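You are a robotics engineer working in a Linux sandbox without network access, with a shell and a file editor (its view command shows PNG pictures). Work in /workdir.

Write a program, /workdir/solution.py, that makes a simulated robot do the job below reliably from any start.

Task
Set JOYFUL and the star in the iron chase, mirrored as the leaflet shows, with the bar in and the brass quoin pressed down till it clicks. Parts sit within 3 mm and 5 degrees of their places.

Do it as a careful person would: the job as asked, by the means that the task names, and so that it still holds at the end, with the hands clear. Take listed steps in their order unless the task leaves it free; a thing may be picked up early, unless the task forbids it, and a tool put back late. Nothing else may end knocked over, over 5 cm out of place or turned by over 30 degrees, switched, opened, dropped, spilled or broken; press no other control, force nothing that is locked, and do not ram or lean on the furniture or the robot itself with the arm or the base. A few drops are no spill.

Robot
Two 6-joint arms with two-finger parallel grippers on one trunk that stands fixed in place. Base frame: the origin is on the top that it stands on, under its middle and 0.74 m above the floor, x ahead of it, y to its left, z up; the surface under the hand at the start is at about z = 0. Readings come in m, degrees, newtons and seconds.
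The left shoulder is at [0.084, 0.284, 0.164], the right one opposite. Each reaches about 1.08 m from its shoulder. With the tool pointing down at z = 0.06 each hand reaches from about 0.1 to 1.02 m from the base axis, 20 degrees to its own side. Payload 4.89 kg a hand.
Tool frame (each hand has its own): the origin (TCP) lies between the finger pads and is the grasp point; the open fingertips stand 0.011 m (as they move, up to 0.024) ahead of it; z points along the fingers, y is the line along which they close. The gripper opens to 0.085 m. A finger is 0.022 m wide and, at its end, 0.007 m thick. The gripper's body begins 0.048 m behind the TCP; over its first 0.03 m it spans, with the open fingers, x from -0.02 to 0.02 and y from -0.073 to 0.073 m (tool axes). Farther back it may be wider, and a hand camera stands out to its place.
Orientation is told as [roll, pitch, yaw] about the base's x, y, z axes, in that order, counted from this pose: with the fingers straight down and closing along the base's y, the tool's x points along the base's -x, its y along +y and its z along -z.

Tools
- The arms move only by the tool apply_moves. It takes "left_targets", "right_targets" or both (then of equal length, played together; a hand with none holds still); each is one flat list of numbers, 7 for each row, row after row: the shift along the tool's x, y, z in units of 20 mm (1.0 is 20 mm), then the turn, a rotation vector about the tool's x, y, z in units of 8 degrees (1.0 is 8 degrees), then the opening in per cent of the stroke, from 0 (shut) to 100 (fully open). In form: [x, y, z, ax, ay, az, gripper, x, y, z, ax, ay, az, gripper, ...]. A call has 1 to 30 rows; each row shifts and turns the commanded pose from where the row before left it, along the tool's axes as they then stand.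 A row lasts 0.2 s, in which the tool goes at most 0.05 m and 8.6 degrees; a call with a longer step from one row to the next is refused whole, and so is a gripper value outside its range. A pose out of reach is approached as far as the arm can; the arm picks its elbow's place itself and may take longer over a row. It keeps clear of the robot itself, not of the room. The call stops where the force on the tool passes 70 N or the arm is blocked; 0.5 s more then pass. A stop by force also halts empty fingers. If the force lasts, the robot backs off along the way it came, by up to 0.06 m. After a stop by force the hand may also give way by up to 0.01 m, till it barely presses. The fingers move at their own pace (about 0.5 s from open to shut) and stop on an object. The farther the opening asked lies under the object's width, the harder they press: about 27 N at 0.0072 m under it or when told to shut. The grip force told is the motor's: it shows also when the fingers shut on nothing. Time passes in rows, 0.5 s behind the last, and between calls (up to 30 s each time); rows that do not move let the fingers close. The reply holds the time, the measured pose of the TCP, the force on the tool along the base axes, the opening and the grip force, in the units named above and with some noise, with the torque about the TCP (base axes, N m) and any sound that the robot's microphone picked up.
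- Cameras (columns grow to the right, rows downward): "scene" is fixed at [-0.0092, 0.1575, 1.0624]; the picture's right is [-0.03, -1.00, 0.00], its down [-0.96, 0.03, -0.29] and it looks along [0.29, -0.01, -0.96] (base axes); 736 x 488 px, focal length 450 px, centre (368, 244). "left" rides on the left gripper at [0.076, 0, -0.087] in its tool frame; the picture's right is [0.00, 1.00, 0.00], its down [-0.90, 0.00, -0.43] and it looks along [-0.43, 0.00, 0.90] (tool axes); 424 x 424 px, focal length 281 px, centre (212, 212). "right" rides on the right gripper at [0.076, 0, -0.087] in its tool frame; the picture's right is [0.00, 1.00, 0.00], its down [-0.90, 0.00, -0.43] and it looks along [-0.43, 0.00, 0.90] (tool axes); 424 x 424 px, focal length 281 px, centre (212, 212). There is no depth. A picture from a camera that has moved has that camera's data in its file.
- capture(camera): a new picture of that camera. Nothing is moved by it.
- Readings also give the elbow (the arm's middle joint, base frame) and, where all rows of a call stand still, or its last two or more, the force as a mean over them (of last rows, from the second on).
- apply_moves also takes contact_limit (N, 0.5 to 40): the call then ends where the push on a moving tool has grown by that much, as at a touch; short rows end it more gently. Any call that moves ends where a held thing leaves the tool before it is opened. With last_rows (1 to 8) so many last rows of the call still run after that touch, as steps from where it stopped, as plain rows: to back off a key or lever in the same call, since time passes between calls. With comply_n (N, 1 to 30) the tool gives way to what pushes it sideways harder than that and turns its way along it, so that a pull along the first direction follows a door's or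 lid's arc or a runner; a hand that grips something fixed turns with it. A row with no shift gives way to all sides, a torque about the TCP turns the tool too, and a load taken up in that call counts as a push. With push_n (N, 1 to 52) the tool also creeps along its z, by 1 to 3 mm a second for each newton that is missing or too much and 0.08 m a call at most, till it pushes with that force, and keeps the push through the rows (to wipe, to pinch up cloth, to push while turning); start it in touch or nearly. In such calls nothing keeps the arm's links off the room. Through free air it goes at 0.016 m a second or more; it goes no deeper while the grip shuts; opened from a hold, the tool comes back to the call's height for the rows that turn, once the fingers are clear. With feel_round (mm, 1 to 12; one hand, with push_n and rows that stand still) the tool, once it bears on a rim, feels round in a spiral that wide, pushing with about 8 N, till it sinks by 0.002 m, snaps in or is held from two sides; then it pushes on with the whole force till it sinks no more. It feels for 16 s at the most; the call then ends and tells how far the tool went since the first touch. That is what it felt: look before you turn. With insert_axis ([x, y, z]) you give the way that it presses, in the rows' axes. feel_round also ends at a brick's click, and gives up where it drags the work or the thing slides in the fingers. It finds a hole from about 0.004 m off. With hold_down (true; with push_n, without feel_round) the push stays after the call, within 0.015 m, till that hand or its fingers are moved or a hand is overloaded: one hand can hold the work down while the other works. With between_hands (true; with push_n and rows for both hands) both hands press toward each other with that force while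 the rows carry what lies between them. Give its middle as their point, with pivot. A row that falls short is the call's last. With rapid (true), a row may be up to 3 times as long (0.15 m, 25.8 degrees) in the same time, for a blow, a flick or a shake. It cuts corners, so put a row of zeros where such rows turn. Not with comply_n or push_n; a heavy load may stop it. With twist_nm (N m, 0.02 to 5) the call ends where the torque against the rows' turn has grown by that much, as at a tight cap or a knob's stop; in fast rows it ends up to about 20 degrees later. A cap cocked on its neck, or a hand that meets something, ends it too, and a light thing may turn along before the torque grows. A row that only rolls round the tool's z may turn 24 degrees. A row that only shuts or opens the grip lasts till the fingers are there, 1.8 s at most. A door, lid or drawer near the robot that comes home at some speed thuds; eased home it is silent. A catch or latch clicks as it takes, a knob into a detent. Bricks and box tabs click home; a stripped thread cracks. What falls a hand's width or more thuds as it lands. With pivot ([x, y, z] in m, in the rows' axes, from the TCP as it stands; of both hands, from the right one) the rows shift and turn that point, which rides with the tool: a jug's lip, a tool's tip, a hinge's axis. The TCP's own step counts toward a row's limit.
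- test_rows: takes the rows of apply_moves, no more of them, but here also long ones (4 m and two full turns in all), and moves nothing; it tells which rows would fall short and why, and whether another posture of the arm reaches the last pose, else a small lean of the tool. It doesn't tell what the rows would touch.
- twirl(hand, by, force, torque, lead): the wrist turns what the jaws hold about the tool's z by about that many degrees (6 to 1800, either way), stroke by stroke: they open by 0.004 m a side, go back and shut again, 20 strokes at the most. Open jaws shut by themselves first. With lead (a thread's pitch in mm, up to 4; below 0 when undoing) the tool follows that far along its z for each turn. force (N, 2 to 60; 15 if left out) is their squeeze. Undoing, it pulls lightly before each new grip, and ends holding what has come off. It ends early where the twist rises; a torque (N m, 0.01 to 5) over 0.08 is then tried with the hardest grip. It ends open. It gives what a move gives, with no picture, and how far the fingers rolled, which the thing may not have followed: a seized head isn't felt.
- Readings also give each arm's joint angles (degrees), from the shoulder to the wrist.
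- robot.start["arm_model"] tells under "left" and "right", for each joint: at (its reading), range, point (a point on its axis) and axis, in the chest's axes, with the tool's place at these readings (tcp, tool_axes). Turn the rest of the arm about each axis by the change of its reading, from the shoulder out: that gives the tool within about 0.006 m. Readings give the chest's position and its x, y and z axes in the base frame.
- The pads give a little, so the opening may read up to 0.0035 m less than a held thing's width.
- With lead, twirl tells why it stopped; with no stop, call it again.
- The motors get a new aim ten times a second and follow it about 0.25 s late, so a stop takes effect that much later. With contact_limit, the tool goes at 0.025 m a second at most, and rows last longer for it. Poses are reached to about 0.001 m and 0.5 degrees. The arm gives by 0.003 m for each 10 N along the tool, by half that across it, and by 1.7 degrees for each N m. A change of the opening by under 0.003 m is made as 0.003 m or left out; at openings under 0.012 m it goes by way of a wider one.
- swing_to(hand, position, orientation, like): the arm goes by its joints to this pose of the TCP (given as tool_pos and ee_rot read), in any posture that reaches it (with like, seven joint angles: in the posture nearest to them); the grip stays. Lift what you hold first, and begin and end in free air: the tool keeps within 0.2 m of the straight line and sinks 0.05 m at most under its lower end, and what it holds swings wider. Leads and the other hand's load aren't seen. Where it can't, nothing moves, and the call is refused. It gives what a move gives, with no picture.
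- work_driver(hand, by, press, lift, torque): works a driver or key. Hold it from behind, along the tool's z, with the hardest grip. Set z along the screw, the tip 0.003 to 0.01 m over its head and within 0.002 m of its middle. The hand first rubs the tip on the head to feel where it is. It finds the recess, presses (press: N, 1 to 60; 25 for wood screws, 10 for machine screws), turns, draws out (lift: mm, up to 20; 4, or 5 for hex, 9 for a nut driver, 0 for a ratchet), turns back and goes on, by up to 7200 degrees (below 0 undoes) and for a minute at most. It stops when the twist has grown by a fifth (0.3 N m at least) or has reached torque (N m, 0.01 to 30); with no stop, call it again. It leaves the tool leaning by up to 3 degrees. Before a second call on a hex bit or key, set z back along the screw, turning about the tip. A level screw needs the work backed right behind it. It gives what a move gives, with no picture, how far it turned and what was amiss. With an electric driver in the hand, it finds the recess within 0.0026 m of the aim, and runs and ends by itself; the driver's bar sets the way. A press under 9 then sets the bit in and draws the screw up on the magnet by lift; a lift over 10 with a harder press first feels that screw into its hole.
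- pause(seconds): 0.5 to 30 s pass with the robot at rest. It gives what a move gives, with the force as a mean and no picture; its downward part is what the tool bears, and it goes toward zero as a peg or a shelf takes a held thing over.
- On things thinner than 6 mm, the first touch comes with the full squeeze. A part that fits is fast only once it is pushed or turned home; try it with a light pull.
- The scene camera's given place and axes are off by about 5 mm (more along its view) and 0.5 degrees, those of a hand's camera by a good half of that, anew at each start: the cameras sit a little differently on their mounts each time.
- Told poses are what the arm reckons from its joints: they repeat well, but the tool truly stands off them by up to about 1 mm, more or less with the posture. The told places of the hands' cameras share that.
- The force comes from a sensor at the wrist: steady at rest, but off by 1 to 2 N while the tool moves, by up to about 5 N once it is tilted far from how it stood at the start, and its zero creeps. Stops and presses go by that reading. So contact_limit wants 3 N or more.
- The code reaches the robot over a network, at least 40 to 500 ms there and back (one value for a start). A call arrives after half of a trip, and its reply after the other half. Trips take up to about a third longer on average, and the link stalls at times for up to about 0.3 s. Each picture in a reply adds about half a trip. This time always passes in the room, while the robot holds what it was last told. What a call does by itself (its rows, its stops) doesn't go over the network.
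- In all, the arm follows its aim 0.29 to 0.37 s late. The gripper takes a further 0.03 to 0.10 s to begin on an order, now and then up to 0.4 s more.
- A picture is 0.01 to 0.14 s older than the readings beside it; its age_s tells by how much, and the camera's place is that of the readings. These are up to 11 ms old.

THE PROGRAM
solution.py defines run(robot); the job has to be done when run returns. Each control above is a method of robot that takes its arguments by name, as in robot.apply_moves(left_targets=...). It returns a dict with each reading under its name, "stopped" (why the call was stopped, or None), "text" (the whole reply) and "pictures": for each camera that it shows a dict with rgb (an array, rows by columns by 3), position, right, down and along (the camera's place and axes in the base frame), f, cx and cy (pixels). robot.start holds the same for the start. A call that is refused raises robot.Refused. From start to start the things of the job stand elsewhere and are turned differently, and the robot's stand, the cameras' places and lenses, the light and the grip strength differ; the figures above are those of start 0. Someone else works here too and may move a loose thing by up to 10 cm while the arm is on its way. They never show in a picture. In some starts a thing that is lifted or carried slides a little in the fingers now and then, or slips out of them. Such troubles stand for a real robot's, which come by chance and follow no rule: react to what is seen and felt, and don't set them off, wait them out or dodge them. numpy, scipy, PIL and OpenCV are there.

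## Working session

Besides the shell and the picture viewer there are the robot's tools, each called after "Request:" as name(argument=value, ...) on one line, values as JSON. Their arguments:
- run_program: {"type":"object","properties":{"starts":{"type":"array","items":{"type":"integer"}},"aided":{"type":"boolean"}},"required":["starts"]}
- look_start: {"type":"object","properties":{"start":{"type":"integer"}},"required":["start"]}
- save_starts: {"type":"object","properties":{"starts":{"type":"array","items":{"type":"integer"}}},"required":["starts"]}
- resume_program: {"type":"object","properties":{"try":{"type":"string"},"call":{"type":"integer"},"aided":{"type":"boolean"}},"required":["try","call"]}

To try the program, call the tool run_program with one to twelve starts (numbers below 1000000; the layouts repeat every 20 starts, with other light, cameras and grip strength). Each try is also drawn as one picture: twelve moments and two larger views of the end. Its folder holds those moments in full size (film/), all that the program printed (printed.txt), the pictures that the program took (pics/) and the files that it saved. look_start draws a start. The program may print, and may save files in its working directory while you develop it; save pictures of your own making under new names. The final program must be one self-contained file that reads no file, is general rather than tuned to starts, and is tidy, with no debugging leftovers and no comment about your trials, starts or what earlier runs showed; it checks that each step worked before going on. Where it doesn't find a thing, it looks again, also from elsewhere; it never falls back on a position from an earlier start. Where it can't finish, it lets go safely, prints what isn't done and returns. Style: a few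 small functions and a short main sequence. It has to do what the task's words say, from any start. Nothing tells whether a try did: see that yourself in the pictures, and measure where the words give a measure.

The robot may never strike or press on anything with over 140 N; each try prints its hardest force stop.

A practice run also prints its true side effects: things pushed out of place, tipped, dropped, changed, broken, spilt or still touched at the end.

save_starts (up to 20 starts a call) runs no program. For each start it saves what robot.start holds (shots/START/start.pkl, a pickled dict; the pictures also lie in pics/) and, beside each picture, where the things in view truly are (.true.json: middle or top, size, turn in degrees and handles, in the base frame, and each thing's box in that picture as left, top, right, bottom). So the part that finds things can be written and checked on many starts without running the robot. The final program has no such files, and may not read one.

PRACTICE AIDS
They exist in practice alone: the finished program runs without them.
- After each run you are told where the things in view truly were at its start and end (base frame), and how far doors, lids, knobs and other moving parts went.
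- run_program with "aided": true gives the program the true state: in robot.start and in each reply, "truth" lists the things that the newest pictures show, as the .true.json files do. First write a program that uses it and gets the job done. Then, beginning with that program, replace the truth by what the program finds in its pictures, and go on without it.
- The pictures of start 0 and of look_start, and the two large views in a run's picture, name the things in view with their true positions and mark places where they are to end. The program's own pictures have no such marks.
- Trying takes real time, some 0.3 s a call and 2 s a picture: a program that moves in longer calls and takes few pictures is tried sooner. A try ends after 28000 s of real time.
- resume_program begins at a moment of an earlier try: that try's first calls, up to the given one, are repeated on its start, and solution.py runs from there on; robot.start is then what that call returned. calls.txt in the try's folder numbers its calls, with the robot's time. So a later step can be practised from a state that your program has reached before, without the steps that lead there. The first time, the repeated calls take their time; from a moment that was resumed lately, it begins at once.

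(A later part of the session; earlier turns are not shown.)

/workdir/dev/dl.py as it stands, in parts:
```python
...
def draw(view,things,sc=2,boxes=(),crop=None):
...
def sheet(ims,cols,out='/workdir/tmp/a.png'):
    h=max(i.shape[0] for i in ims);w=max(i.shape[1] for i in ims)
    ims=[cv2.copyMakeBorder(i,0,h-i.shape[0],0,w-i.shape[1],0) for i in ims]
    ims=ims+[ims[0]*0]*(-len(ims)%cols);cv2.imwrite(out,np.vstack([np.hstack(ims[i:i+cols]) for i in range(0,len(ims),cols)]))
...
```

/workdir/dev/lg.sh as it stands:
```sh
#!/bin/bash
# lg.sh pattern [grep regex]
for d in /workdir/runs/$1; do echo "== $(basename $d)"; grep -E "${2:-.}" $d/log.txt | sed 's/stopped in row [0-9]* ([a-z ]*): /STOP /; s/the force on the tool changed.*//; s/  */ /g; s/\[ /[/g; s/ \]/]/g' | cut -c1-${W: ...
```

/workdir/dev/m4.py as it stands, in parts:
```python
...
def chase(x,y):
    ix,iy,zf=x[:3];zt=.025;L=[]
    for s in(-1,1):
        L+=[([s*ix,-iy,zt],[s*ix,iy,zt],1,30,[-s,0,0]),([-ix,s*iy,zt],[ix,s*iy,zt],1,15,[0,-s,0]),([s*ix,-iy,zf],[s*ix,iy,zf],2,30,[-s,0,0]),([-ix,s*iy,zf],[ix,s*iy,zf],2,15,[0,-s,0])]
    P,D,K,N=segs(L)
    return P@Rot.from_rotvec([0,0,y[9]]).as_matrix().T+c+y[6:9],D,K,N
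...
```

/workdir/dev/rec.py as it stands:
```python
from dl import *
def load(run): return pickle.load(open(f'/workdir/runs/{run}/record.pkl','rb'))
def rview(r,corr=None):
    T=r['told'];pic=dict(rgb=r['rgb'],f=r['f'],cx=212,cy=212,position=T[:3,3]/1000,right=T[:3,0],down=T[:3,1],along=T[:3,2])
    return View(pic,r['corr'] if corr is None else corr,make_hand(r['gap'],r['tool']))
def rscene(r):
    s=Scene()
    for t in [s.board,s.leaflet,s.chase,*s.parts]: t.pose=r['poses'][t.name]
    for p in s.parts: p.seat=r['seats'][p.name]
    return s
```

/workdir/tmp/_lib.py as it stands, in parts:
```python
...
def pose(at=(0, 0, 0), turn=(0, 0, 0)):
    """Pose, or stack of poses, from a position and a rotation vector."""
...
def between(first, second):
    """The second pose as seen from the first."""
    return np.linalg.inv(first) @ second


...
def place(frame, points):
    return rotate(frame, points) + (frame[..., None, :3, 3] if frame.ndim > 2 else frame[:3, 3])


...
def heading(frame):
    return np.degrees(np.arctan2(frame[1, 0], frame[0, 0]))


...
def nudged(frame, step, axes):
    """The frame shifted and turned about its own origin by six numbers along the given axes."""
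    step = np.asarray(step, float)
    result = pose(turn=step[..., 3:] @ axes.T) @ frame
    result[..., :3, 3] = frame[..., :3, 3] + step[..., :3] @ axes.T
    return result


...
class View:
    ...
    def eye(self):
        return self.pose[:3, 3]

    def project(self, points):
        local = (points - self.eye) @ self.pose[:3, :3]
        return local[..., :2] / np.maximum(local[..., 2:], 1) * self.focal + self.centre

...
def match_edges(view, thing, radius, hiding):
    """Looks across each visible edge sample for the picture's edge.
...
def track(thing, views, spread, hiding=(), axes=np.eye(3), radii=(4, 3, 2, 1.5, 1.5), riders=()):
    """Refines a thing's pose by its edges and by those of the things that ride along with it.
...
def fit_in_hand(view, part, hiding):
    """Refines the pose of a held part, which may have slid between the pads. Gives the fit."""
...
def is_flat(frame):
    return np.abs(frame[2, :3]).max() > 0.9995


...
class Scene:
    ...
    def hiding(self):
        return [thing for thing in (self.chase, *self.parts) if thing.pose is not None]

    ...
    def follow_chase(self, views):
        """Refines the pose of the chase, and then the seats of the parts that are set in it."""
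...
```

Request:
run_program(starts=[10,11,6,2])

```text
start 10: the program ran to its end; ended at 631 s after 394 calls; force stops 0; side effects: none; picture: runs/016_start10/film.png
truly, at the start (base frame, m): letter j block middle [0.463, -0.02, 0.009], turned -90.0 degrees; letter o block middle [0.223, -0.423, 0.02], turned 6.0 degrees; letter y block middle [0.207, 0.002, 0.02], turned -67.0 degrees; letter f block middle [0.325, -0.325, 0.02], turned -170.0 degrees; letter u block middle [0.337, 0.076, 0.02], turned -178.0 degrees; letter l block middle [0.419, -0.379, 0.02], turned -120.0 degrees; star block middle [0.302, 0.015, 0.02], turned -136.0 degrees; spacing bar middle [0.403, -0.175, 0.017], turned -90.0 degrees; brass quoin middle [0.349, -0.093, 0.019], turned 88.0 degrees; greeting in type leaflet middle [0.59, -0.164, 0.133], turned -84.0 degrees; envelope pack middle [0.62, 0.315, 0.01], turned -83.0 degrees; jute twine middle [0.63, -0.605, 0.037], turned 90.0 degrees; letterpress board middle [0.315, -0.175, 0.004], turned -90.0 degrees
truly, at the end (base frame, m): letter j block middle [0.284, -0.257, 0.025], turned -90.0 degrees; letter o block middle [0.284, -0.232, 0.025], turned 90.0 degrees; letter y block middle [0.284, -0.204, 0.025], turned -90.0 degrees; letter f block middle [0.284, -0.18, 0.025], turned -90.0 degrees; letter u block middle [0.284, -0.155, 0.025], turned -90.0 degrees; letter l block middle [0.284, -0.13, 0.025], turned -90.0 degrees; star block middle [0.284, -0.102, 0.025], turned -90.0 degrees; spacing bar middle [0.259, -0.175, 0.022], turned -90.0 degrees; brass quoin middle [0.24, -0.175, 0.024], turned 90.0 degrees; greeting in type leaflet middle [0.59, -0.164, 0.133], turned -84.0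 degrees; envelope pack middle [0.62, 0.315, 0.01], turned -83.0 degrees
Setback: J does not lie where it was seen.
Setback: J does not lie where it was seen.
Setback: quoin does not sit in its place.
Done: all is set and the quoin is home.

start 11: the program ran to its end; ended at 658 s after 428 calls; force stops 0; side effects: none; picture: runs/016_start11/film.png
truly, at the start (base frame, m): letter j block middle [0.296, 0.127, 0.02], turned -16.0 degrees; letter o block middle [0.383, -0.307, 0.02], turned -164.0 degrees; letter y block middle [0.245, 0.07, 0.02], turned 80.0 degrees; letter f block middle [0.457, -0.28, 0.012], turned -142.0 degrees; letter u block middle [0.237, 0.155, 0.02], turned -21.0 degrees; letter l block middle [0.326, -0.244, 0.02], turned 177.0 degrees; star block middle [0.359, 0.052, 0.02], turned -65.0 degrees; spacing bar middle [0.447, 0.016, 0.009], turned -92.0 degrees; brass quoin middle [0.351, -0.075, 0.019], turned -90.0 degrees; greeting in type leaflet middle [0.586, -0.107, 0.133], turned -95.0 degrees; envelope pack middle [0.62, 0.415, 0.01], turned -83.0 degrees; letterpress board middle [0.315, -0.075, 0.004], turned -90.0 degrees; iron chase middle [0.265, -0.075, 0.017], turned -90.0 degrees
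truly, at the end (base frame, m): letter j block middle [0.284, -0.158, 0.025], turned -90.0 degrees; letter o block middle [0.284, -0.133, 0.025], turned -90.0 degrees; letter y block middle [0.284, -0.105, 0.025], turned -90.0 degrees; letter f block middle [0.284, -0.081, 0.025], turned -90.0 degrees; letter u block middle [0.284, -0.055, 0.025], turned -90.0 degrees; letter l block middle [0.284, -0.031, 0.025], turned -90.0 degrees; star block middle [0.284, -0.004, 0.025], turned -90.0 degrees; spacing bar middle [0.259, -0.076, 0.022], turned -90.0 degrees; brass quoin middle [0.24, -0.076, 0.024], turned -90.0 degrees; greeting in type leaflet middle [0.586, -0.107, 0.133], turned -95.0 degrees
Done: all is set and the quoin is home.

start 6: the program ran to its end; ended at 654 s after 419 calls; force stops 0; side effects: none; picture: runs/016_start6/film.png
truly, at the start (base frame, m): letter j block middle [0.254, 0.077, 0.02], turned 162.0 degrees; letter o block middle [0.116, -0.261, 0.02], turned -14.0 degrees; letter y block middle [0.232, 0.163, 0.02], turned -35.0 degrees; letter f block middle [0.344, -0.29, 0.017], turned 86.0 degrees; letter u block middle [0.14, 0.171, 0.02], turned -132.0 degrees; letter l block middle [0.254, -0.233, 0.02], turned -155.0 degrees; star block middle [0.25, 0.01, 0.02], turned -93.0 degrees; spacing bar middle [0.303, -0.075, 0.017], turned -90.0 degrees; brass quoin middle [0.251, -0.075, 0.019], turned -90.0 degrees; envelope pack middle [0.52, 0.415, 0.01], turned -83.0 degrees; greeting in type leaflet middle [0.483, 0.053, 0.133], turned -94.0 degrees; letterpress board middle [0.215, -0.075, 0.004], turned -90.0 degrees
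truly, at the end (base frame, m): letter j block middle [0.185, -0.157, 0.025], turned -90.0 degrees; letter o block middle [0.185, -0.132, 0.025], turned 90.0 degrees; letter y block middle [0.185, -0.104, 0.025], turned -90.0 degrees; letter f block middle [0.185, -0.08, 0.025], turned -90.0 degrees; letter u block middle [0.185, -0.055, 0.025], turned -90.0 degrees; letter l block middle [0.186, -0.03, 0.025], turned -90.0 degrees; star block middle [0.186, -0.003, 0.025], turned -90.0 degrees; spacing bar middle [0.16, -0.076, 0.022], turned -90.0 degrees; brass quoin middle [0.142, -0.075, 0.024], turned -90.0 degrees; greeting in type leaflet middle [0.483, 0.053, 0.133], turned -94.0 degrees
Setback: the fingers did not close on O.
Setback: the right arm was stopped on its way.
Setback: F does not lie where it was seen.
Done: all is set and the quoin is home.

start 2: the program ran to its end; ended at 948 s after 606 calls; force stops 0; side effects: none; picture: runs/016_start2/film.png
truly, at the start (base frame, m): letter j block middle [0.431, -0.001, 0.02], turned 72.0 degrees; letter o block middle [0.184, -0.226, 0.017], turned -90.0 degrees; letter y block middle [0.222, 0.14, 0.02], turned -101.0 degrees; letter f block middle [0.325, -0.24, 0.02], turned -10.0 degrees; letter u block middle [0.403, 0.246, 0.017], turned 31.0 degrees; letter l block middle [0.382, -0.236, 0.02], turned 68.0 degrees; star block middle [0.42, -0.151, 0.02], turned -56.0 degrees; spacing bar middle [0.363, -0.014, 0.017], turned -104.0 degrees; brass quoin middle [0.313, -0.189, 0.019], turned 174.0 degrees; greeting in type leaflet middle [0.606, 0.02, 0.133], turned -88.0 degrees; jute twine middle [0.63, -0.455, 0.037], turned 90.0 degrees; envelope pack middle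 [0.62, 0.465, 0.01], turned -83.0 degrees
truly, at the end (base frame, m): letter j block middle [0.288, -0.106, 0.025], turned -90.0 degrees; letter o block middle [0.288, -0.081, 0.025], turned -90.0 degrees; letter y block middle [0.288, -0.053, 0.025], turned -90.0 degrees; letter f block middle [0.287, -0.029, 0.025], turned -90.0 degrees; letter u block middle [0.287, -0.003, 0.025], turned -90.0 degrees; letter l block middle [0.287, 0.021, 0.025], turned -90.0 degrees; star block middle [0.287, 0.048, 0.025], turned -90.0 degrees; spacing bar middle [0.262, -0.024, 0.022], turned -90.0 degrees; brass quoin middle [0.244, -0.024, 0.024], turned -90.0 degrees
Setback: quoin does not go into its place.
Setback: quoin does not go into its place.
Setback: quoin does not go into its place.
Done: all is set and the quoin is home.
```

```bash
cd /workdir && W=170 dev/lg.sh 016_start2 | grep -v -E 'fits|chase fit' | awk '/squeeze/{p=1} p' | grep -v -E 'SEAT (J|O|Y|F|U|L|star)|steer' | head -75
```

```text
 487 squeeze 60.0 [-0.2 -0.1 -0.7] 14.7
 491 LOOK 50 inspect
 491 SEAT bar fit 0.89 score 0.89 41 [-0.49 -0.18 0.] free 0.97 [-0.43 -0.18 0.25] 0.5
 495 LOOK 51 look_down
 498 LOOK 52 look_down
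 500 LOOK 53 look_down
 501 SEAT bar fit 0.63 score 0.63 126 [-0.18 0.34 0.] free 0.64 [0.09 0.47 0.86] 0.7
 502 found quoin 0.89 [313. -188. 19.] 84/0 False
 509 LOOK 54 pick
 509 confirm quoin 0.68
 509 pick quoin right hold [2.5 0. 24.5] lean 0 open 64 moved [1.1 -0.36 0.02] [-0. -0.01 -0.26]
 513 gap 50.0 50.0
 520 LOOK 55 measure
 520 in hand quoin fit 0.78 moved [0.07 0. 0.09] [0. -2.15 -0.]
 523 align [-0.24 0.04 -0.67] [0. -2. 0.] [0. 0. -0.] F [-0.7 -1. -1.5]
 525 sink 26.5 [-27.93 0.22 27.03] F [-0.9 -0.2 -1.5]
 526 LOOK 56 measure
 526 in hand quoin fit 0.87 moved [0.02 -0. 0.02] [0. 0. -0.]
 531 align [-0.93 -0.83 -1.21] [-1. -2. 0.] [0. -0. 0.] F [-5.2 -1.5 -0.8]
 533 align [-0.85 -0.43 -1.33] [-1. -1. -0.] [0. -0. 0.] F [-8.2 -1.9 -0.7]
 535 align [0.51 -0.18 -1.32] [-1. -0. -0.] [0. -0. 0.] F [-7.5 -1.7 -1.2]
 538 SHORT [-2.28 0.16 -2.69] [-1.7 -1.7 -0.9] STOP 
 538 sink 16.5 [-24.23 0.17 20.07] F [-1.7 -1.7 -0.9]
 542 LOOK 57 measure
 542 in hand quoin fit 0.84 moved [-0.05 0. 0.02] [0. -0.01 -0.]
 545 align [0.42 -0.1 0.39] [0. -2. 0.] [0. 0. -0.] F [-0.5 -0.6 -2.]
 547 sink 26.5 [-28.45 -0.07 25.69] F [-0.8 -0.9 -1.9]
 548 LOOK 58 measure
 548 in hand quoin fit 0.85 moved [0.03 0. 0.01] [0. 0. -0.]
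 552 align [-1.06 -0.91 0.03] [-1. -2. -0.] [0. -0. 0.] F [-7.7 -2.6 -1.5]
 554 align [-0.65 0.23 0.13] [-1. -1. -0.] [0. -0. 0.] F [-7.4 -3.6 -1.8]
 557 align [0.55 0.41 0.13] [-1. -0. -0.] [0. -0. 0.] F [-8.6 0. -1.9]
 559 align [0.55 0.31 0.13] [-0. 0. -0.] [-0.5 0. 0.] F [-8.1 0.1 -1.3]
 562 align [0.84 0.31 0.65] [-0. 0. -0.] [-0.5 0. 0.] F [-8.1 -0.3 -1.7]
 567 SHORT [-1.9 0.27 -5.58] [-4.2 0.3 -2.1] STOP 
 567 sink 16.5 [-24.11 1.27 21.93] F [-4.2 0.3 -2.1]
 572 LOOK 59 measure
 572 in hand quoin fit 0.84 moved [-0.04 0. 0.02] [0. -0. -0.]
 577 sink 26.5 [-26.86 -0.85 27.57] F [-1.1 -1. 1.2]
 578 LOOK 60 measure
 578 in hand quoin fit 0.76 moved [0.03 0. 0.] [0. 0.01 -0.]
 582 align [0.21 -0.93 2.87] [0. -1. 0.] [0. 0. -0.] F [-2.7 -1.6 7.6]
 583 SHORT [3.4 0.61 -3.91] [-2.6 -3. 8.6] []
 583 align [0.66 -0.1 3.16] [0. -1. 0.] [0. 0. -0.] F [-2.6 -3. 8.6]
 584 align [0.39 0.2 3.08] [1. 0. 0.] [0. 0. 0.] F [-0.9 -2.7 8.4]
 586 SHORT [0.64 -0.6 -10.76] [-1.2 -0.6 0.9] STOP 
 586 sink 16.5 [-24.77 -0.1 27.39] F [-1.2 -0.6 0.9]
 589 LOOK 61 measure
 589 in hand quoin fit 0.84 moved [-0.05 0. 0.02] [0. -0.01 -0.]
 593 sink 26.5 [-27.77 -0.62 27.44] F [-1.5 -0.4 0.5]
 593 LOOK 62 measure
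 593 in hand quoin fit 0.79 moved [0.05 0. 0.] [0. 0.01 -0.]
 597 align [0.88 -0.65 2.83] [-1. -2. 0.] [0. -0. 0.] F [-4.2 -3.3 8.6]
 599 align [1.17 0.14 2.76] [1. -1. 0.] [0. 0. -0.] F [-1.6 -3.9 8.1]
 600 align [0.04 0.62 2.56] [1. 0. 0.] [0. 0. 0.] F [0.1 -3.1 7.5]
 602 align [0.18 0.39 2.56] [-0. 1. -0.] [-0. 0. 0.] F [-1.3 -0.1 7.3]
 603 align [-0.3 0.27 2.57] [-0. 0. -0.] [-0.5 0. 0.] F [-1. 0. 7.5]
 605 SHORT [0.58 -0.48 -14.29] [-1.2 -0.1 0.9] STOP 
 606 sink 16.5 [-23.94 0.07 27.28] F [-1.2 -0.1 0.9]
 609 LOOK 63 measure
 609 in hand quoin fit 0.84 moved [-0.06 0. 0.02] [0. -0.01 -0.]
 613 align [-0.98 -0.17 -0.39] [0. -2. 0.] [0. 0. -0.] F [-0.8 -0.4 -1.3]
 616 sink 26.5 [-28.55 -0.11 26.41] F [-1.3 0. -1.3]
 617 LOOK 64 measure
 617 in hand quoin fit 0.85 moved [0.02 0. 0.01] [0. -0. -0.]
 621 align [-0.55 -0.42 -0.11] [0. -1. 0.] [0. 0. -0.] F [-3.3 -1. -1.6]
 623 align [-0.51 -0.21 -0.01] [0. -0. 0.] [0.5 0. -0.] F [-3.5 -1.7 -1.8]
 626 SHORT [-1.45 0.46 -3.15] [-2.9 -1. -0.4] STOP 
 626 sink 16.5 [-25.86 -0.09 19.9] F [-2.9 -1. -0.4]
 631 LOOK 65 measure
 631 in hand quoin fit 0.84 moved [-0.03 0. 0.02] [0. -0. -0.]
 635 align [-0.11 0.02 -0.01] [0. -2. 0.] [0. 0. -0.] F [-1.3 0.1 -2.]
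 639 sink 26.5 [-27.8 -0.1 27.69] F [-1.4 -0.3 0.4]
 640 LOOK 66 measure
 640 in hand quoin fit 0.76 moved [0.04 0. -0.] [0. 0.01 -0.]
```

```bash
cd /workdir && for s in 10 11 6; do W=170 dev/lg.sh 016_start$s | grep -v -E 'fits|chase fit' | awk '/squeeze/{p=1} p' | grep -v -E 'SEAT (J|O|Y|F|U|L|star)|steer|look_down|align' | head -32; echo; done
```

```text
 556 squeeze 59.6 [-3.4 -1. 0.9] 14.7
 560 LOOK 56 inspect
 560 SEAT bar fit 0.86 score 0.86 41 [-0.07 -0.26 0.] free 0.94 [0.04 -0.24 0.23] 1.0
 570 SEAT bar fit 0.89 score 0.86 125 [-0.04 0.5 -0.] free 0.89 [0.05 0.52 0.11] 0.4
 573 found quoin 0.54 [351. -92. 19.] 179/0 False
 579 LOOK 60 pick
 579 confirm quoin 0.75
 579 pick quoin right hold [-2.5 0. 24.5] lean 0 open 64 moved [-0.38 -0.34 0.02] [0. 0.01 -0.93]
 585 gap 50.0 50.0
 590 LOOK 61 measure
 591 in hand quoin fit 0.70 moved [-0.52 -0. 0.84] [-0. -2.09 0.]
 594 sink 26.5 [-27.33 -0.87 25.18] F [-0.5 0.2 -1.4]
 595 LOOK 62 measure
 595 in hand quoin fit 0.83 moved [-0.03 -0. 0.01] [-0. -0.01 0.01]
 601 sink 16.5 [-24.05 -0.43 17.37] F [1.4 -0.1 -0.1]
 603 sink 13.5 [-23.95 -0.78 12.67] F [0.7 -0.3 -0.9]
 605 sink 10.0 [-24.06 -0.78 11.07] F [3.5 0.8 0.]
 609 LOOK 63 inspect
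 609 SEAT quoin fit 0.69 score 0.69 54 [0.31 -0.57 0.] free 0.95 [-0.39 -0.45 2.24] 1.2
 609 TROUBLE quoin does not sit in its place 
 620 SEAT bar fit 0.71 score 0.71 130 [-0.03 0.51 0.] free 0.73 [0.19 0.38 0.38] 0.8
 621 found quoin 0.81 [241. -175. 24.] 0/0 True
 632 HEARD ['heard: snap']
 632 SHORT [-0.02 -1.14 6.63] [-4.6 -2.7 18.8] ['heard: snap']
 632 press 20 33.9 [-4.6 -2.7 18.8] True None
 635 SHORT [0.33 -0.23 6.4] [-0.3 -0.2 -1.] []
 646 SEAT bar fit 0.79 score 0.79 130 [-0.06 0.28 0.] free 0.80 [0.18 0.25 0.76] 0.8
 646 SEAT quoin fit 0.80 score 0.80 157 [-0.32 -0.03 -0.52] free 0.86 [-0.72 0.04 1.05] 4.4

 544 squeeze 59.5 [2.6 0.7 0.] 15.2
 548 LOOK 53 inspect
 548 SEAT bar fit 0.94 score 0.94 41 [-0.32 -0.29 -0.] free 0.98 [-0.19 -0.26 0.27] 1.2
 555 no way left [356.61 -245.93 281.78] False
 558 SEAT bar fit 0.76 score 0.76 128 [-0.25 -0.06 0.] free 0.81 [-0.13 -0.17 1.8] 1.4
 559 found quoin 0.75 [350. -77. 19.] -0/0 False
 570 LOOK 57 pick
 570 confirm quoin 0.71
 570 pick quoin left hold [2.5 0. 24.5] lean 0 open 64 moved [0.14 0.88 0.01] [0. 0.01 0.34]
 575 gap 49.9 50.0
 580 LOOK 58 measure
 580 in hand quoin fit 0.80 moved [0.66 0. 0.17] [-0. -1.42 0.]
 584 sink 26.5 [-27.61 1.03 26.32] F [-0.2 -0.4 -1.]
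 585 LOOK 59 measure
 585 in hand quoin fit 0.80 moved [0.03 0. 0.] [-0. 0.01 0.]
 596 SHORT [-0.25 -0.64 -1.46] [0. -0.1 -1.5] STOP 
 596 sink 16.5 [-24.61 0.59 18.52] F [0. -0.1 -1.5]
 599 LOOK 60 measure
 599 in hand quoin fit 0.84 moved [-0. 0. -0.] [-0. 0.01 0.]
 605 sink 26.5 [-26.7 0.19 27.42] F [0.1 -0.3 -1.3]
 605 LOOK 61 measure
 605 in hand quoin fit 0.82 moved [0.01 -0. -0.] [-0. 0. 0.01]
 619 SHORT [-0.53 0.45 -2.37] [-0.8 0.1 -1.9] STOP 
 619 sink 16.5 [-24.27 0.54 18.52] F [-0.8 0.1 -1.9]
 622 LOOK 62 measure
 622 in hand quoin fit 0.85 moved [0. 0. -0.01] [-0. 0.01 0.]
 626 sink 26.5 [-27.09 0.85 26.82] F [0.1 -0.2 -1.6]
 627 LOOK 63 measure
 627 in hand quoin fit 0.81 moved [0.01 0. -0.] [-0. 0.01 0.]
 644 SHORT [-0.68 0.17 -4.27] [-1. 0.3 -1.6] STOP 
 644 sink 16.5 [-24.43 -0.57 20.81] F [-1. 0.3 -1.6]
 648 LOOK 64 measure

 543 squeeze 59.9 [-0.2 -0.8 1.2] 13.3
 548 LOOK 56 inspect
 548 SEAT bar fit 0.96 score 0.96 41 [-0.46 -0.65 0.] free 0.96 [-0.4 -0.66 0.04] 0.4
 560 SEAT bar fit 0.83 score 0.83 128 [-0.25 -0.39 -0.] free 0.85 [-0.07 -0.51 0.45] 0.9
 561 found quoin 0.79 [251. -77. 19.] 0/0 False
 570 LOOK 60 pick
 570 confirm quoin 0.69
 570 pick quoin right hold [2.5 0. 24.5] lean 0 open 64 moved [-0.01 0.18 0.02] [0. 0.01 -0.09]
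 576 gap 50.1 50.0
 581 LOOK 61 measure
 581 in hand quoin fit 0.83 moved [-0.59 -0. -0.51] [-0. -2.44 0.01]
 588 sink 26.5 [-27.7 0.1 26.52] F [0.3 -0.5 -0.1]
 589 LOOK 62 measure
 589 in hand quoin fit 0.82 moved [-0.01 -0. -0.] [-0. -0.01 0.01]
 603 SHORT [-0.82 -2.45 -1.75] [-3.8 0.9 -0.9] STOP 
 603 sink 16.5 [-24.23 0.15 20.6] F [-3.8 0.9 -0.9]
 607 LOOK 63 measure
 607 in hand quoin fit 0.86 moved [-0.01 -0. -0.01] [-0. -0.02 0.01]
 612 sink 26.5 [-27.8 0.98 27.92] F [-0.3 -0.2 2.3]
 613 LOOK 64 measure
 613 in hand quoin fit 0.81 moved [0.03 0. -0.01] [-0. -0.01 0.01]
 618 SHORT [0.87 -1.46 -4.71] [-3.6 1.4 11.9] []
 626 SHORT [1.2 1.24 -11.33] [0.2 1. 2.9] STOP 
 626 sink 16.5 [-25.54 -0.57 27.96] F [0.2 1. 2.9]
 629 LOOK 65 measure
 629 in hand quoin fit 0.86 moved [-0.03 -0. -0.] [-0. -0.02 0.01]
 635 sink 26.5 [-27.15 0.71 27.93] F [-0.7 -0.3 3.1]
 636 LOOK 66 measure
 636 in hand quoin fit 0.81 moved [0.03 0. -0.01] [-0. -0.01 0.01]
 651 SHORT [0.5 -0.24 -15.25] [-0.9 0.4 1.8] STOP 
 651 sink 16.5 [-25.07 -1.21 27.98] F [-0.9 0.4 1.8]
 654 LOOK 67 measure
```

```bash
cd /workdir && cat > dev/ih.py <<'EOF'
from rec import *
ims=[]
for a in sys.argv[1:]:
    run,i=a.split(':');r=load(run)[int(i)];s=rscene(r);v=rview(r);p=[p for p in s.parts if p.name==(r['held'] or 'quoin')][0]
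    if r['held']:p.pose=r['tool']@r['hold'];s.follow_chase([v]);f=fit_in_hand(v,p,s.hiding())
    else:s.follow_chase([v]);f=track(p,[v],(2,2,2,2,2,2),s.hiding())[0]
    c=v.project(p.pose[:3,3]);x,y=np.int32(423-c)*4
    crop=lambda im:im[max(y-200,0):y+260,max(x-400,0):x+400]
    ims.append(crop(draw(v,[],sc=4)));ims.append(crop(draw(v,s.hiding(),sc=4)))
    print(a,p.name,'%.2f'%f,between(s.chase.pose,p.pose)[:3,3],'eye',place(np.linalg.inv(s.chase.pose),v.eye))
sheet(ims,2)
EOF
export OMP_NUM_THREADS=1; python dev/ih.py 016_start2:56 016_start10:62 016_start11:59 016_start10:63
```

```text
016_start2:56 quoin 0.87 [-27.97   1.94  27.08] eye [ 37.81   1.92 139.35]
016_start10:62 quoin 0.83 [-27.3  -0.8  25.6] eye [-103.27    0.25  141.03]
016_start11:59 quoin 0.80 [-28.12  -0.21  26.41] eye [ 43.37  -1.64 143.72]
016_start10:63 quoin 0.95 [-25.43  -0.44  12.78] eye [-99.49   0.26 169.92]
```

View /workdir/tmp/a.png

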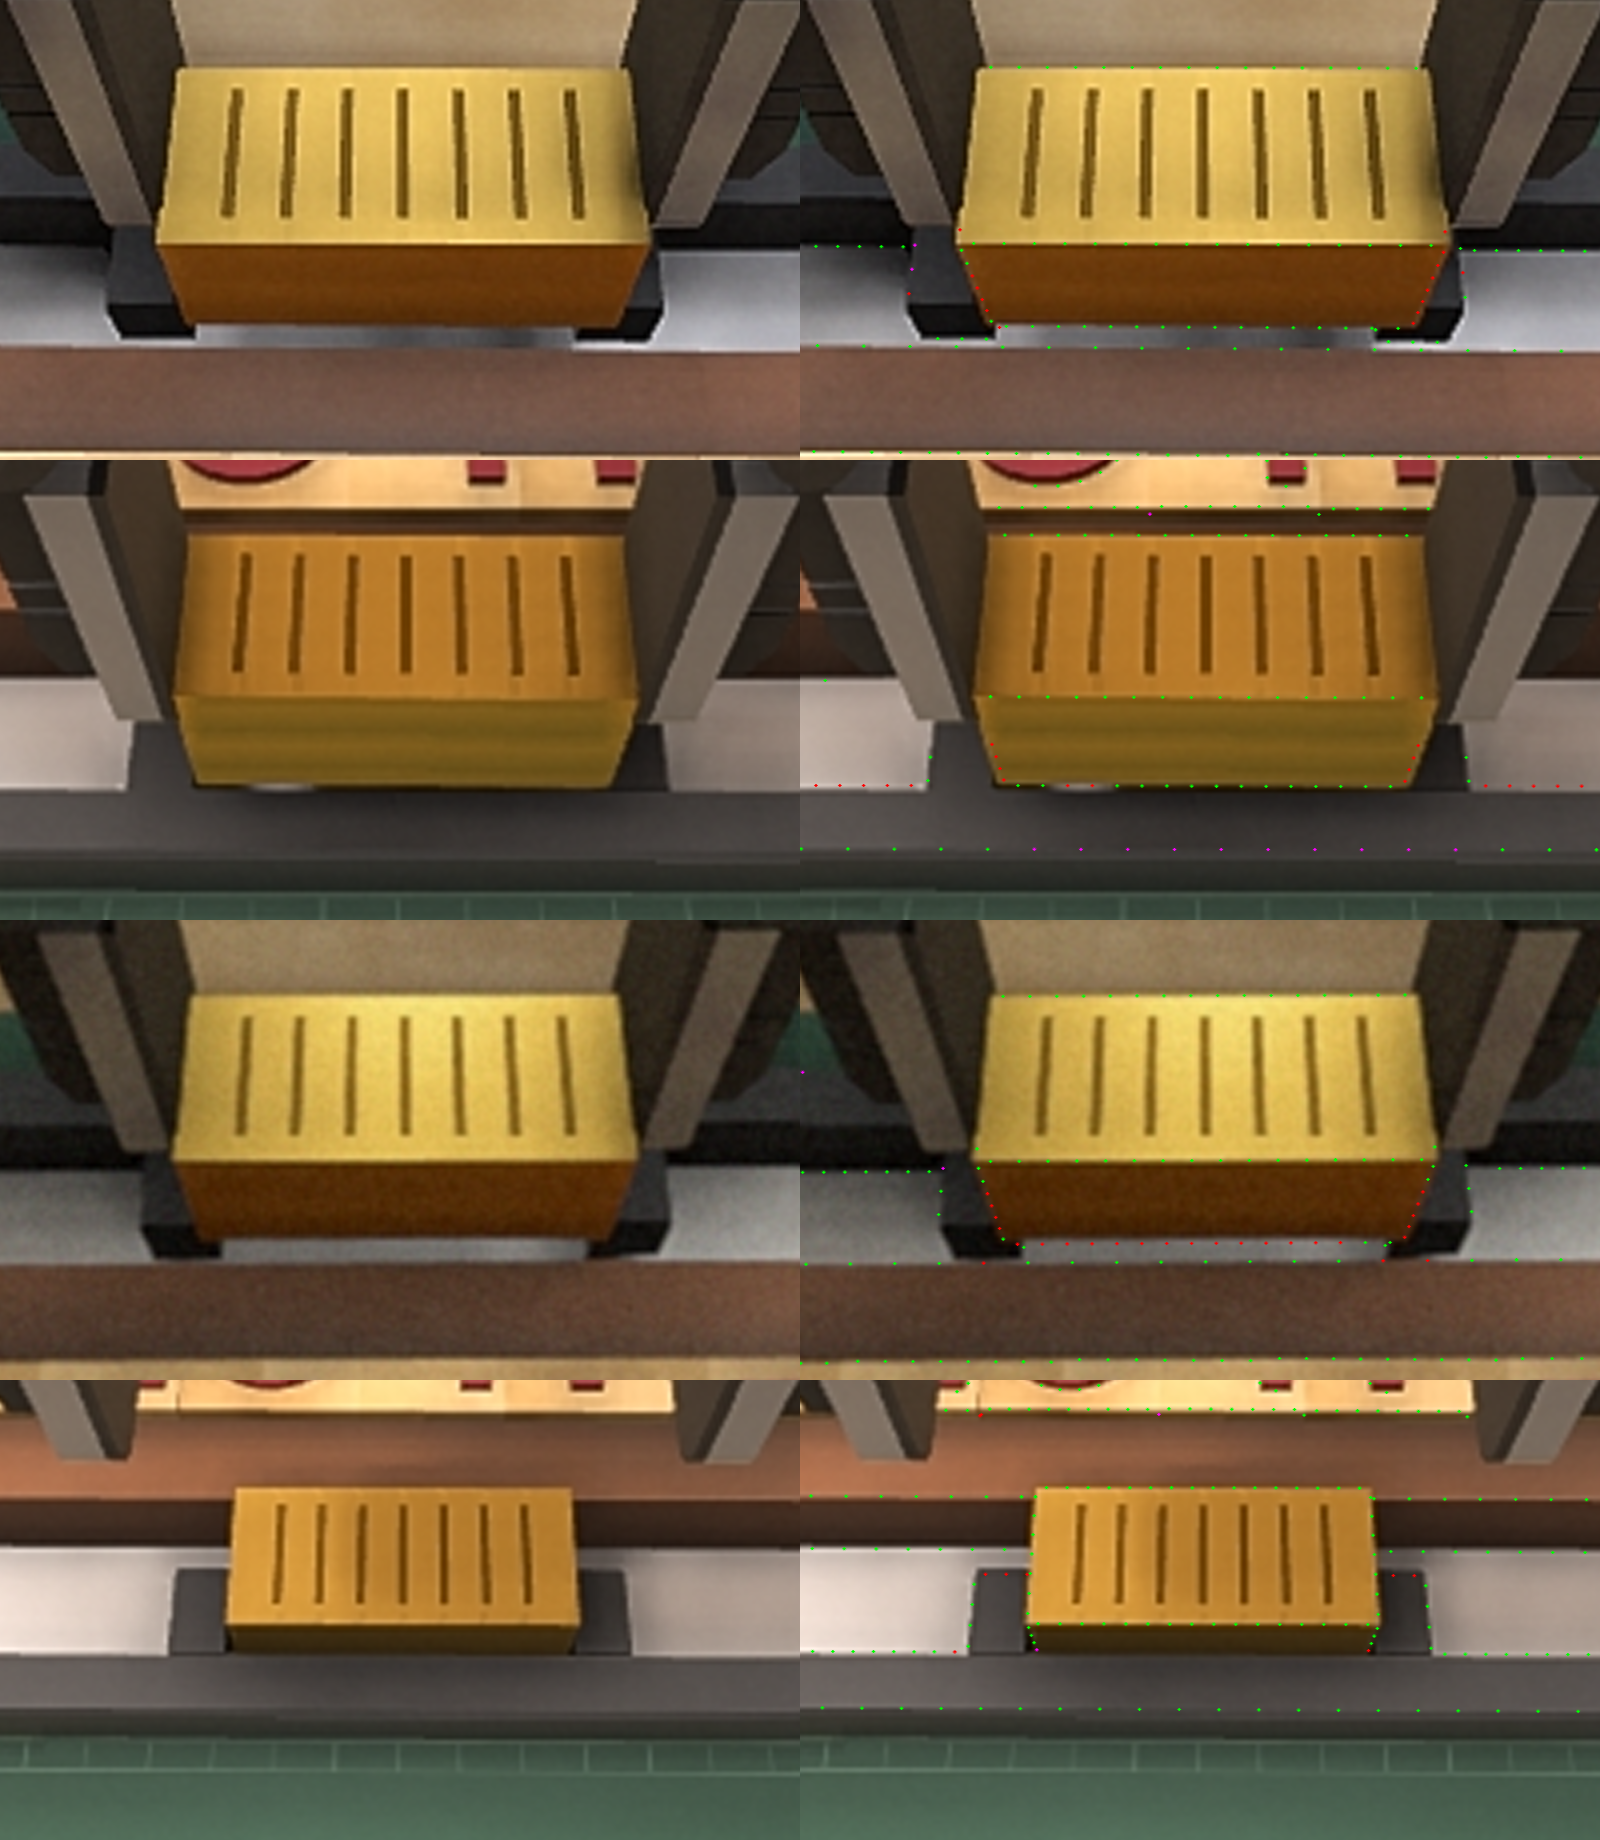

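```bash
cd /workdir && cat > dev/cq.py <<'EOF'
from rec import *
from scipy.optimize import least_squares
name=sys.argv[1]
# measured edge points (pixels+normal) for each of the 12 box edges, then a joint fit of shape and poses
data=[]
for f in sorted(glob.glob('runs/01[5-9]_*/record.pkl')):
    R=pickle.load(open(f,'rb'))
    for i,r in enumerate(R):
        first=r['tag']=='measure' and R[i-1]['tag']=='pick' and r['held']==name
        pk=r['tag']=='pick' and i+1<len(R) and R[i+1]['held']==name
        if not(first or pk):continue
        s=rscene(r);v=rview(r);p=[p for p in s.parts if p.name==name][0]
        if first:p.pose=r['tool']@r['hold']
        if pk and not is_flat(p.pose):continue
        st=p.pose.copy()
        track(p,[v],(3,3,2,2,2,3),s.hiding(),radii=(5,3,2))
        P,n,off,w=match_edges(v,p,2,[v.hand]+s.hiding());k=w>.3
        loc=place(np.linalg.inv(p.pose),P[k]);px=v.project(P[k])+n[k]*off[k,None]
        fr=p.pose.copy();fr[:3,:3]=st[:3,:3] if first else pose(turn=heading(p.pose)*Z)[:3,:3]@pose(turn=180*X*(st[2,2]<0))[:3,:3]
        data.append((v,fr,loc,px,n[k],first,st,f[5:-11]))
h=p.half
def shape(loc,q):
    t=(loc[:,2:]+h[2])/(2*h[2]);sx=q[0]*t+q[2]*(1-t);sy=q[1]*t+q[3]*(1-t)
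    return np.c_[loc[:,:1]*sx/2/h[0],loc[:,1:2]*sy/2/h[1],h[2]-(1-t)*q[4]]
def res(x,fix):
    q=np.where(np.isnan(fix),x[:5],fix);out=[]
    for j,(v,fr,loc,px,n,first,st,_) in enumerate(data):
        d=x[5+4*j:9+4*j];F=nudged(fr,np.r_[d[:3],0,0,d[3]],np.eye(3))
        out.append(np.sum((v.project(place(F,shape(loc,q)))-px)*n,1))
    return np.concatenate(out+[(x[:5]-p.size[[0,1,0,1,2]])*1e-3])
N=np.nan;a,b,c=p.size
for fix in([a,b,a,b,c],[N,b,N,N,N],[N,b,N,N,c],[a,b,a,N,N],[a,b,N,N,N]):
    x0=np.r_[a,b,a,b,c,np.zeros(4*len(data))];r=least_squares(res,x0,args=(np.array(fix),),loss='soft_l1',f_scale=.3)
    print(np.where(np.isnan(fix),r.x[:5],fix),'rms %.3f'%np.sqrt(np.mean(r.fun**2)),'dz',np.array([r.x[7+4*j]+d[1][2,3]-d[6][2,3] for j,d in enumerate(data)]).round(1))
print([d[5] for d in data])
EOF
export OMP_NUM_THREADS=1; python dev/cq.py quoin
```

```text
[22. 50. 22. 50. 21.] rms 0.663 dz [ 1.4 -1.4  1.   0.4  1.7  0.8  1.9  1.8  0.6 -2.8  1.3  0.8  0.7  0.9]
[22.15 50.   22.49 49.79 18.73] rms 0.324 dz [1.5 1.  0.9 0.5 1.5 0.9 1.9 1.5 0.9 0.9 1.4 1.1 0.8 1.2]
[22.21 50.   20.28 50.8  21.  ] rms 0.383 dz [ 1.5  0.5  1.   0.3  1.5  0.8  1.9  2.   0.4 -1.3  1.2  0.9  0.8  0.9]
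[22.   50.   22.   49.72 19.04] rms 0.338 dz [1.9 1.4 1.3 0.8 1.8 1.2 1.9 2.1 1.  0.9 1.7 1.5 1.1 1.5]
[22.   50.   22.47 49.54 18.61] rms 0.333 dz [1.8 1.4 1.2 0.8 1.8 1.2 1.9 2.  1.1 1.3 1.7 1.5 1.  1.5]
[False, True, False, True, False, True, False, True, False, True, False, True, False, True]
```

```bash
cd /workdir && sed -i 's/^        st=p.pose.copy()/        st=p.pose.copy();p.edges=p.edges[~p.edges[:,4].any(1)]/; s/for fix in(.*/for fix in([a,b,a,b,c],[a,b,a,b,N],[a,N,a,N,N] if name!="bar" else [a,b,N,b,N]):/' dev/cq.py && export OMP_NUM_THREADS=1; for n in bar star U O J F L Y; do echo $n; python dev/cq.py $n | head -3 | cut -c1-130; done
```

```text
bar
[ 14. 180.  14. 180.  18.] rms 0.345 dz [ 0.8  1.1  1.8 -1.3  0.1  0.7  1.7  2.1  1.8  0.5  4.1  1.3  1.5  0.8  0.8]
[ 14.   180.    14.   180.    16.22] rms 0.333 dz [ 0.8  1.1  1.4 -1.3  0.1  0.7  1.7  2.1  1.8  0.5  4.1  1.3  1.5  0.8  0.9]
[ 14.   180.    13.97 180.    16.2 ] rms 0.333 dz [ 0.8  1.1  1.4 -1.3  0.1  0.7  1.7  2.1  1.8  0.5  4.1  1.3  1.5  0.8  0.9]
star
[36.  34.  36.  34.  21.3] rms 0.276 dz [1.1 1.  0.2 0.2 0.9 0.6 1.6 0.9 0.6 0.6 1.2 1.4 0.9 0.3]
[36.   34.   36.   34.   20.37] rms 0.160 dz [1.3 1.3 0.3 0.5 1.1 1.1 1.8 1.  0.8 0.9 1.4 1.4 1.1 0.6]
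[36.   34.   36.   33.84 20.54] rms 0.159 dz [1.4 1.3 0.4 0.5 1.2 1.1 1.8 1.  0.9 0.9 1.5 1.4 1.1 0.7]
U
[36.  28.  36.  28.  21.3] rms 1.039 dz [ 1.3  0.7 -0.5 -0.2  1.3 -2.   0.9 -0.6  0.9  0.1 -0.3  2.4  2.4]
[36.   28.   36.   28.   20.68] rms 1.112 dz [ 1.4  1.  -0.3 -0.   1.5 -1.7  1.4 -0.1  1.1  0.2  0.1  2.6  2.4]
[36.   27.31 36.   28.67 20.13] rms 0.898 dz [ 1.9  1.5  0.2  0.4  2.  -1.3  2.   0.5  1.5  0.8  0.5  2.9  2.9]
O
[36.  30.  36.  30.  21.3] rms 0.584 dz [-0.3  0.6  0.5  1.8 -1.2  2.2  1.5  2.2  1.6  1.3  1.4  1.7]
[36.   30.   36.   30.   20.87] rms 0.603 dz [-0.2  0.8  0.6  1.9 -0.9  2.2  1.6  2.3  1.8  1.4  1.4  1.8]
[36.   30.27 36.   30.57 20.35] rms 0.624 dz [-0.5  0.4  0.3  1.5 -1.3  2.2  0.9  1.8  1.5  0.6  1.4  1.1]
J
[36.  18.  36.  18.  21.3] rms 7.351 dz [ 1.4  1.1  0.6  0.7  1.   0.9 14.4 -0.2 -3.5 -1.9 -0.7 -3.2  1.1 -0.8 -0.6  1.9  0.8  0.3
[36.  18.  36.  18.  20.3] rms 7.270 dz [ 1.4  1.4  1.2  1.4  1.3  1.1 13.5  2.4 -3.4 -1.5 -0.4 -2.1  1.4 -0.1 -0.4  1.7  1.   1.3
[36.   17.96 36.   18.19 20.18] rms 7.268 dz [ 1.5  1.4  1.2  1.3  1.3  1.1 13.4  2.7 -3.4 -1.6 -0.4 -2.2  1.3 -0.2 -0.4  1.6  1.1
F
[36.  23.  36.  23.  21.3] rms 7.573 dz [ 1.   0.1  0.5 -0.5  1.3  0.5  1.3 -0.3 15.6  0.3 13.3  2.1 -0.2 -1.4  1.4  0.1 -0.7]
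[36.   23.   36.   23.   20.48] rms 7.634 dz [ 1.2  0.7  0.8  0.4  1.5  1.1  1.4  0.8 14.7  2.4 14.   2.6  0.1 -0.5  1.6  0.9  0.3
[36.   22.7  36.   20.6  22.53] rms 7.218 dz [ 2.4  1.6  1.9  1.2  2.6  2.1  2.3  1.5 17.5 -1.1 12.   4.5  1.1  0.4  2.7  1.9  1. 
L
[36.  20.5 36.  20.5 21.3] rms 0.439 dz [ 1.   0.7  0.6  0.5  1.4 -0.2  1.9 -0.1  1.   0.8  1.4  1.1  1.5  0.2]
[36.   20.5  36.   20.5  20.46] rms 0.405 dz [1.3 1.3 1.  0.9 1.7 0.9 2.1 1.  1.3 1.5 1.7 1.4 1.7 0.7]
[36.   20.52 36.   20.72 20.27] rms 0.404 dz [1.2 1.3 0.9 0.9 1.6 0.8 2.1 0.9 1.2 1.4 1.6 1.3 1.7 0.6]
Y
[36.  25.5 36.  25.5 21.3] rms 0.561 dz [-0.6 -0.2  0.8 -1.6  1.5  4.8  1.4  4.4  0.9  2.3  0.6  0.4]
[36.   25.5  36.   25.5  20.33] rms 0.551 dz [-0.5  0.2  0.9 -1.4  1.8  5.8  1.5  5.3  1.3  2.   0.9  0.7]
[36.   25.67 36.   24.95 20.96] rms 0.524 dz [-0.5  0.1  1.  -1.6  1.6  5.6  1.3  5.2  1.2  2.2  0.8  0.6]
```

```bash
cd /workdir; ls; ls dev; wc -l dev/p*.py
```

```text
__pycache__
dev
pics
runs
shots
solution.py
start0
tmp
build.sh
cal.py
cq.py
dl.py
ed.py
g1.py
g2.py
ih.py
lg.sh
lib0.py
m1.py
m2.py
m3.py
m4.py
m5.py
meas.py
mont.py
p1_geometry.py
p2_shapes.py
p3_track.py
p4_find.py
p5_arm.py
p6_plan.py
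p7_work.py
p8_main.py
rec.py
sh.py
sim.py
t1.py
t2.py
t3.py
t4.py
t5.py
t6.py
t7.py
t8.py
t9.py
x_collect.py
x_exp.py
x_run.py
   88 dev/p1_geometry.py
  189 dev/p2_shapes.py
  211 dev/p3_track.py
  351 dev/p4_find.py
  127 dev/p5_arm.py
  142 dev/p6_plan.py
  391 dev/p7_work.py
   30 dev/p8_main.py
 1529 total
```

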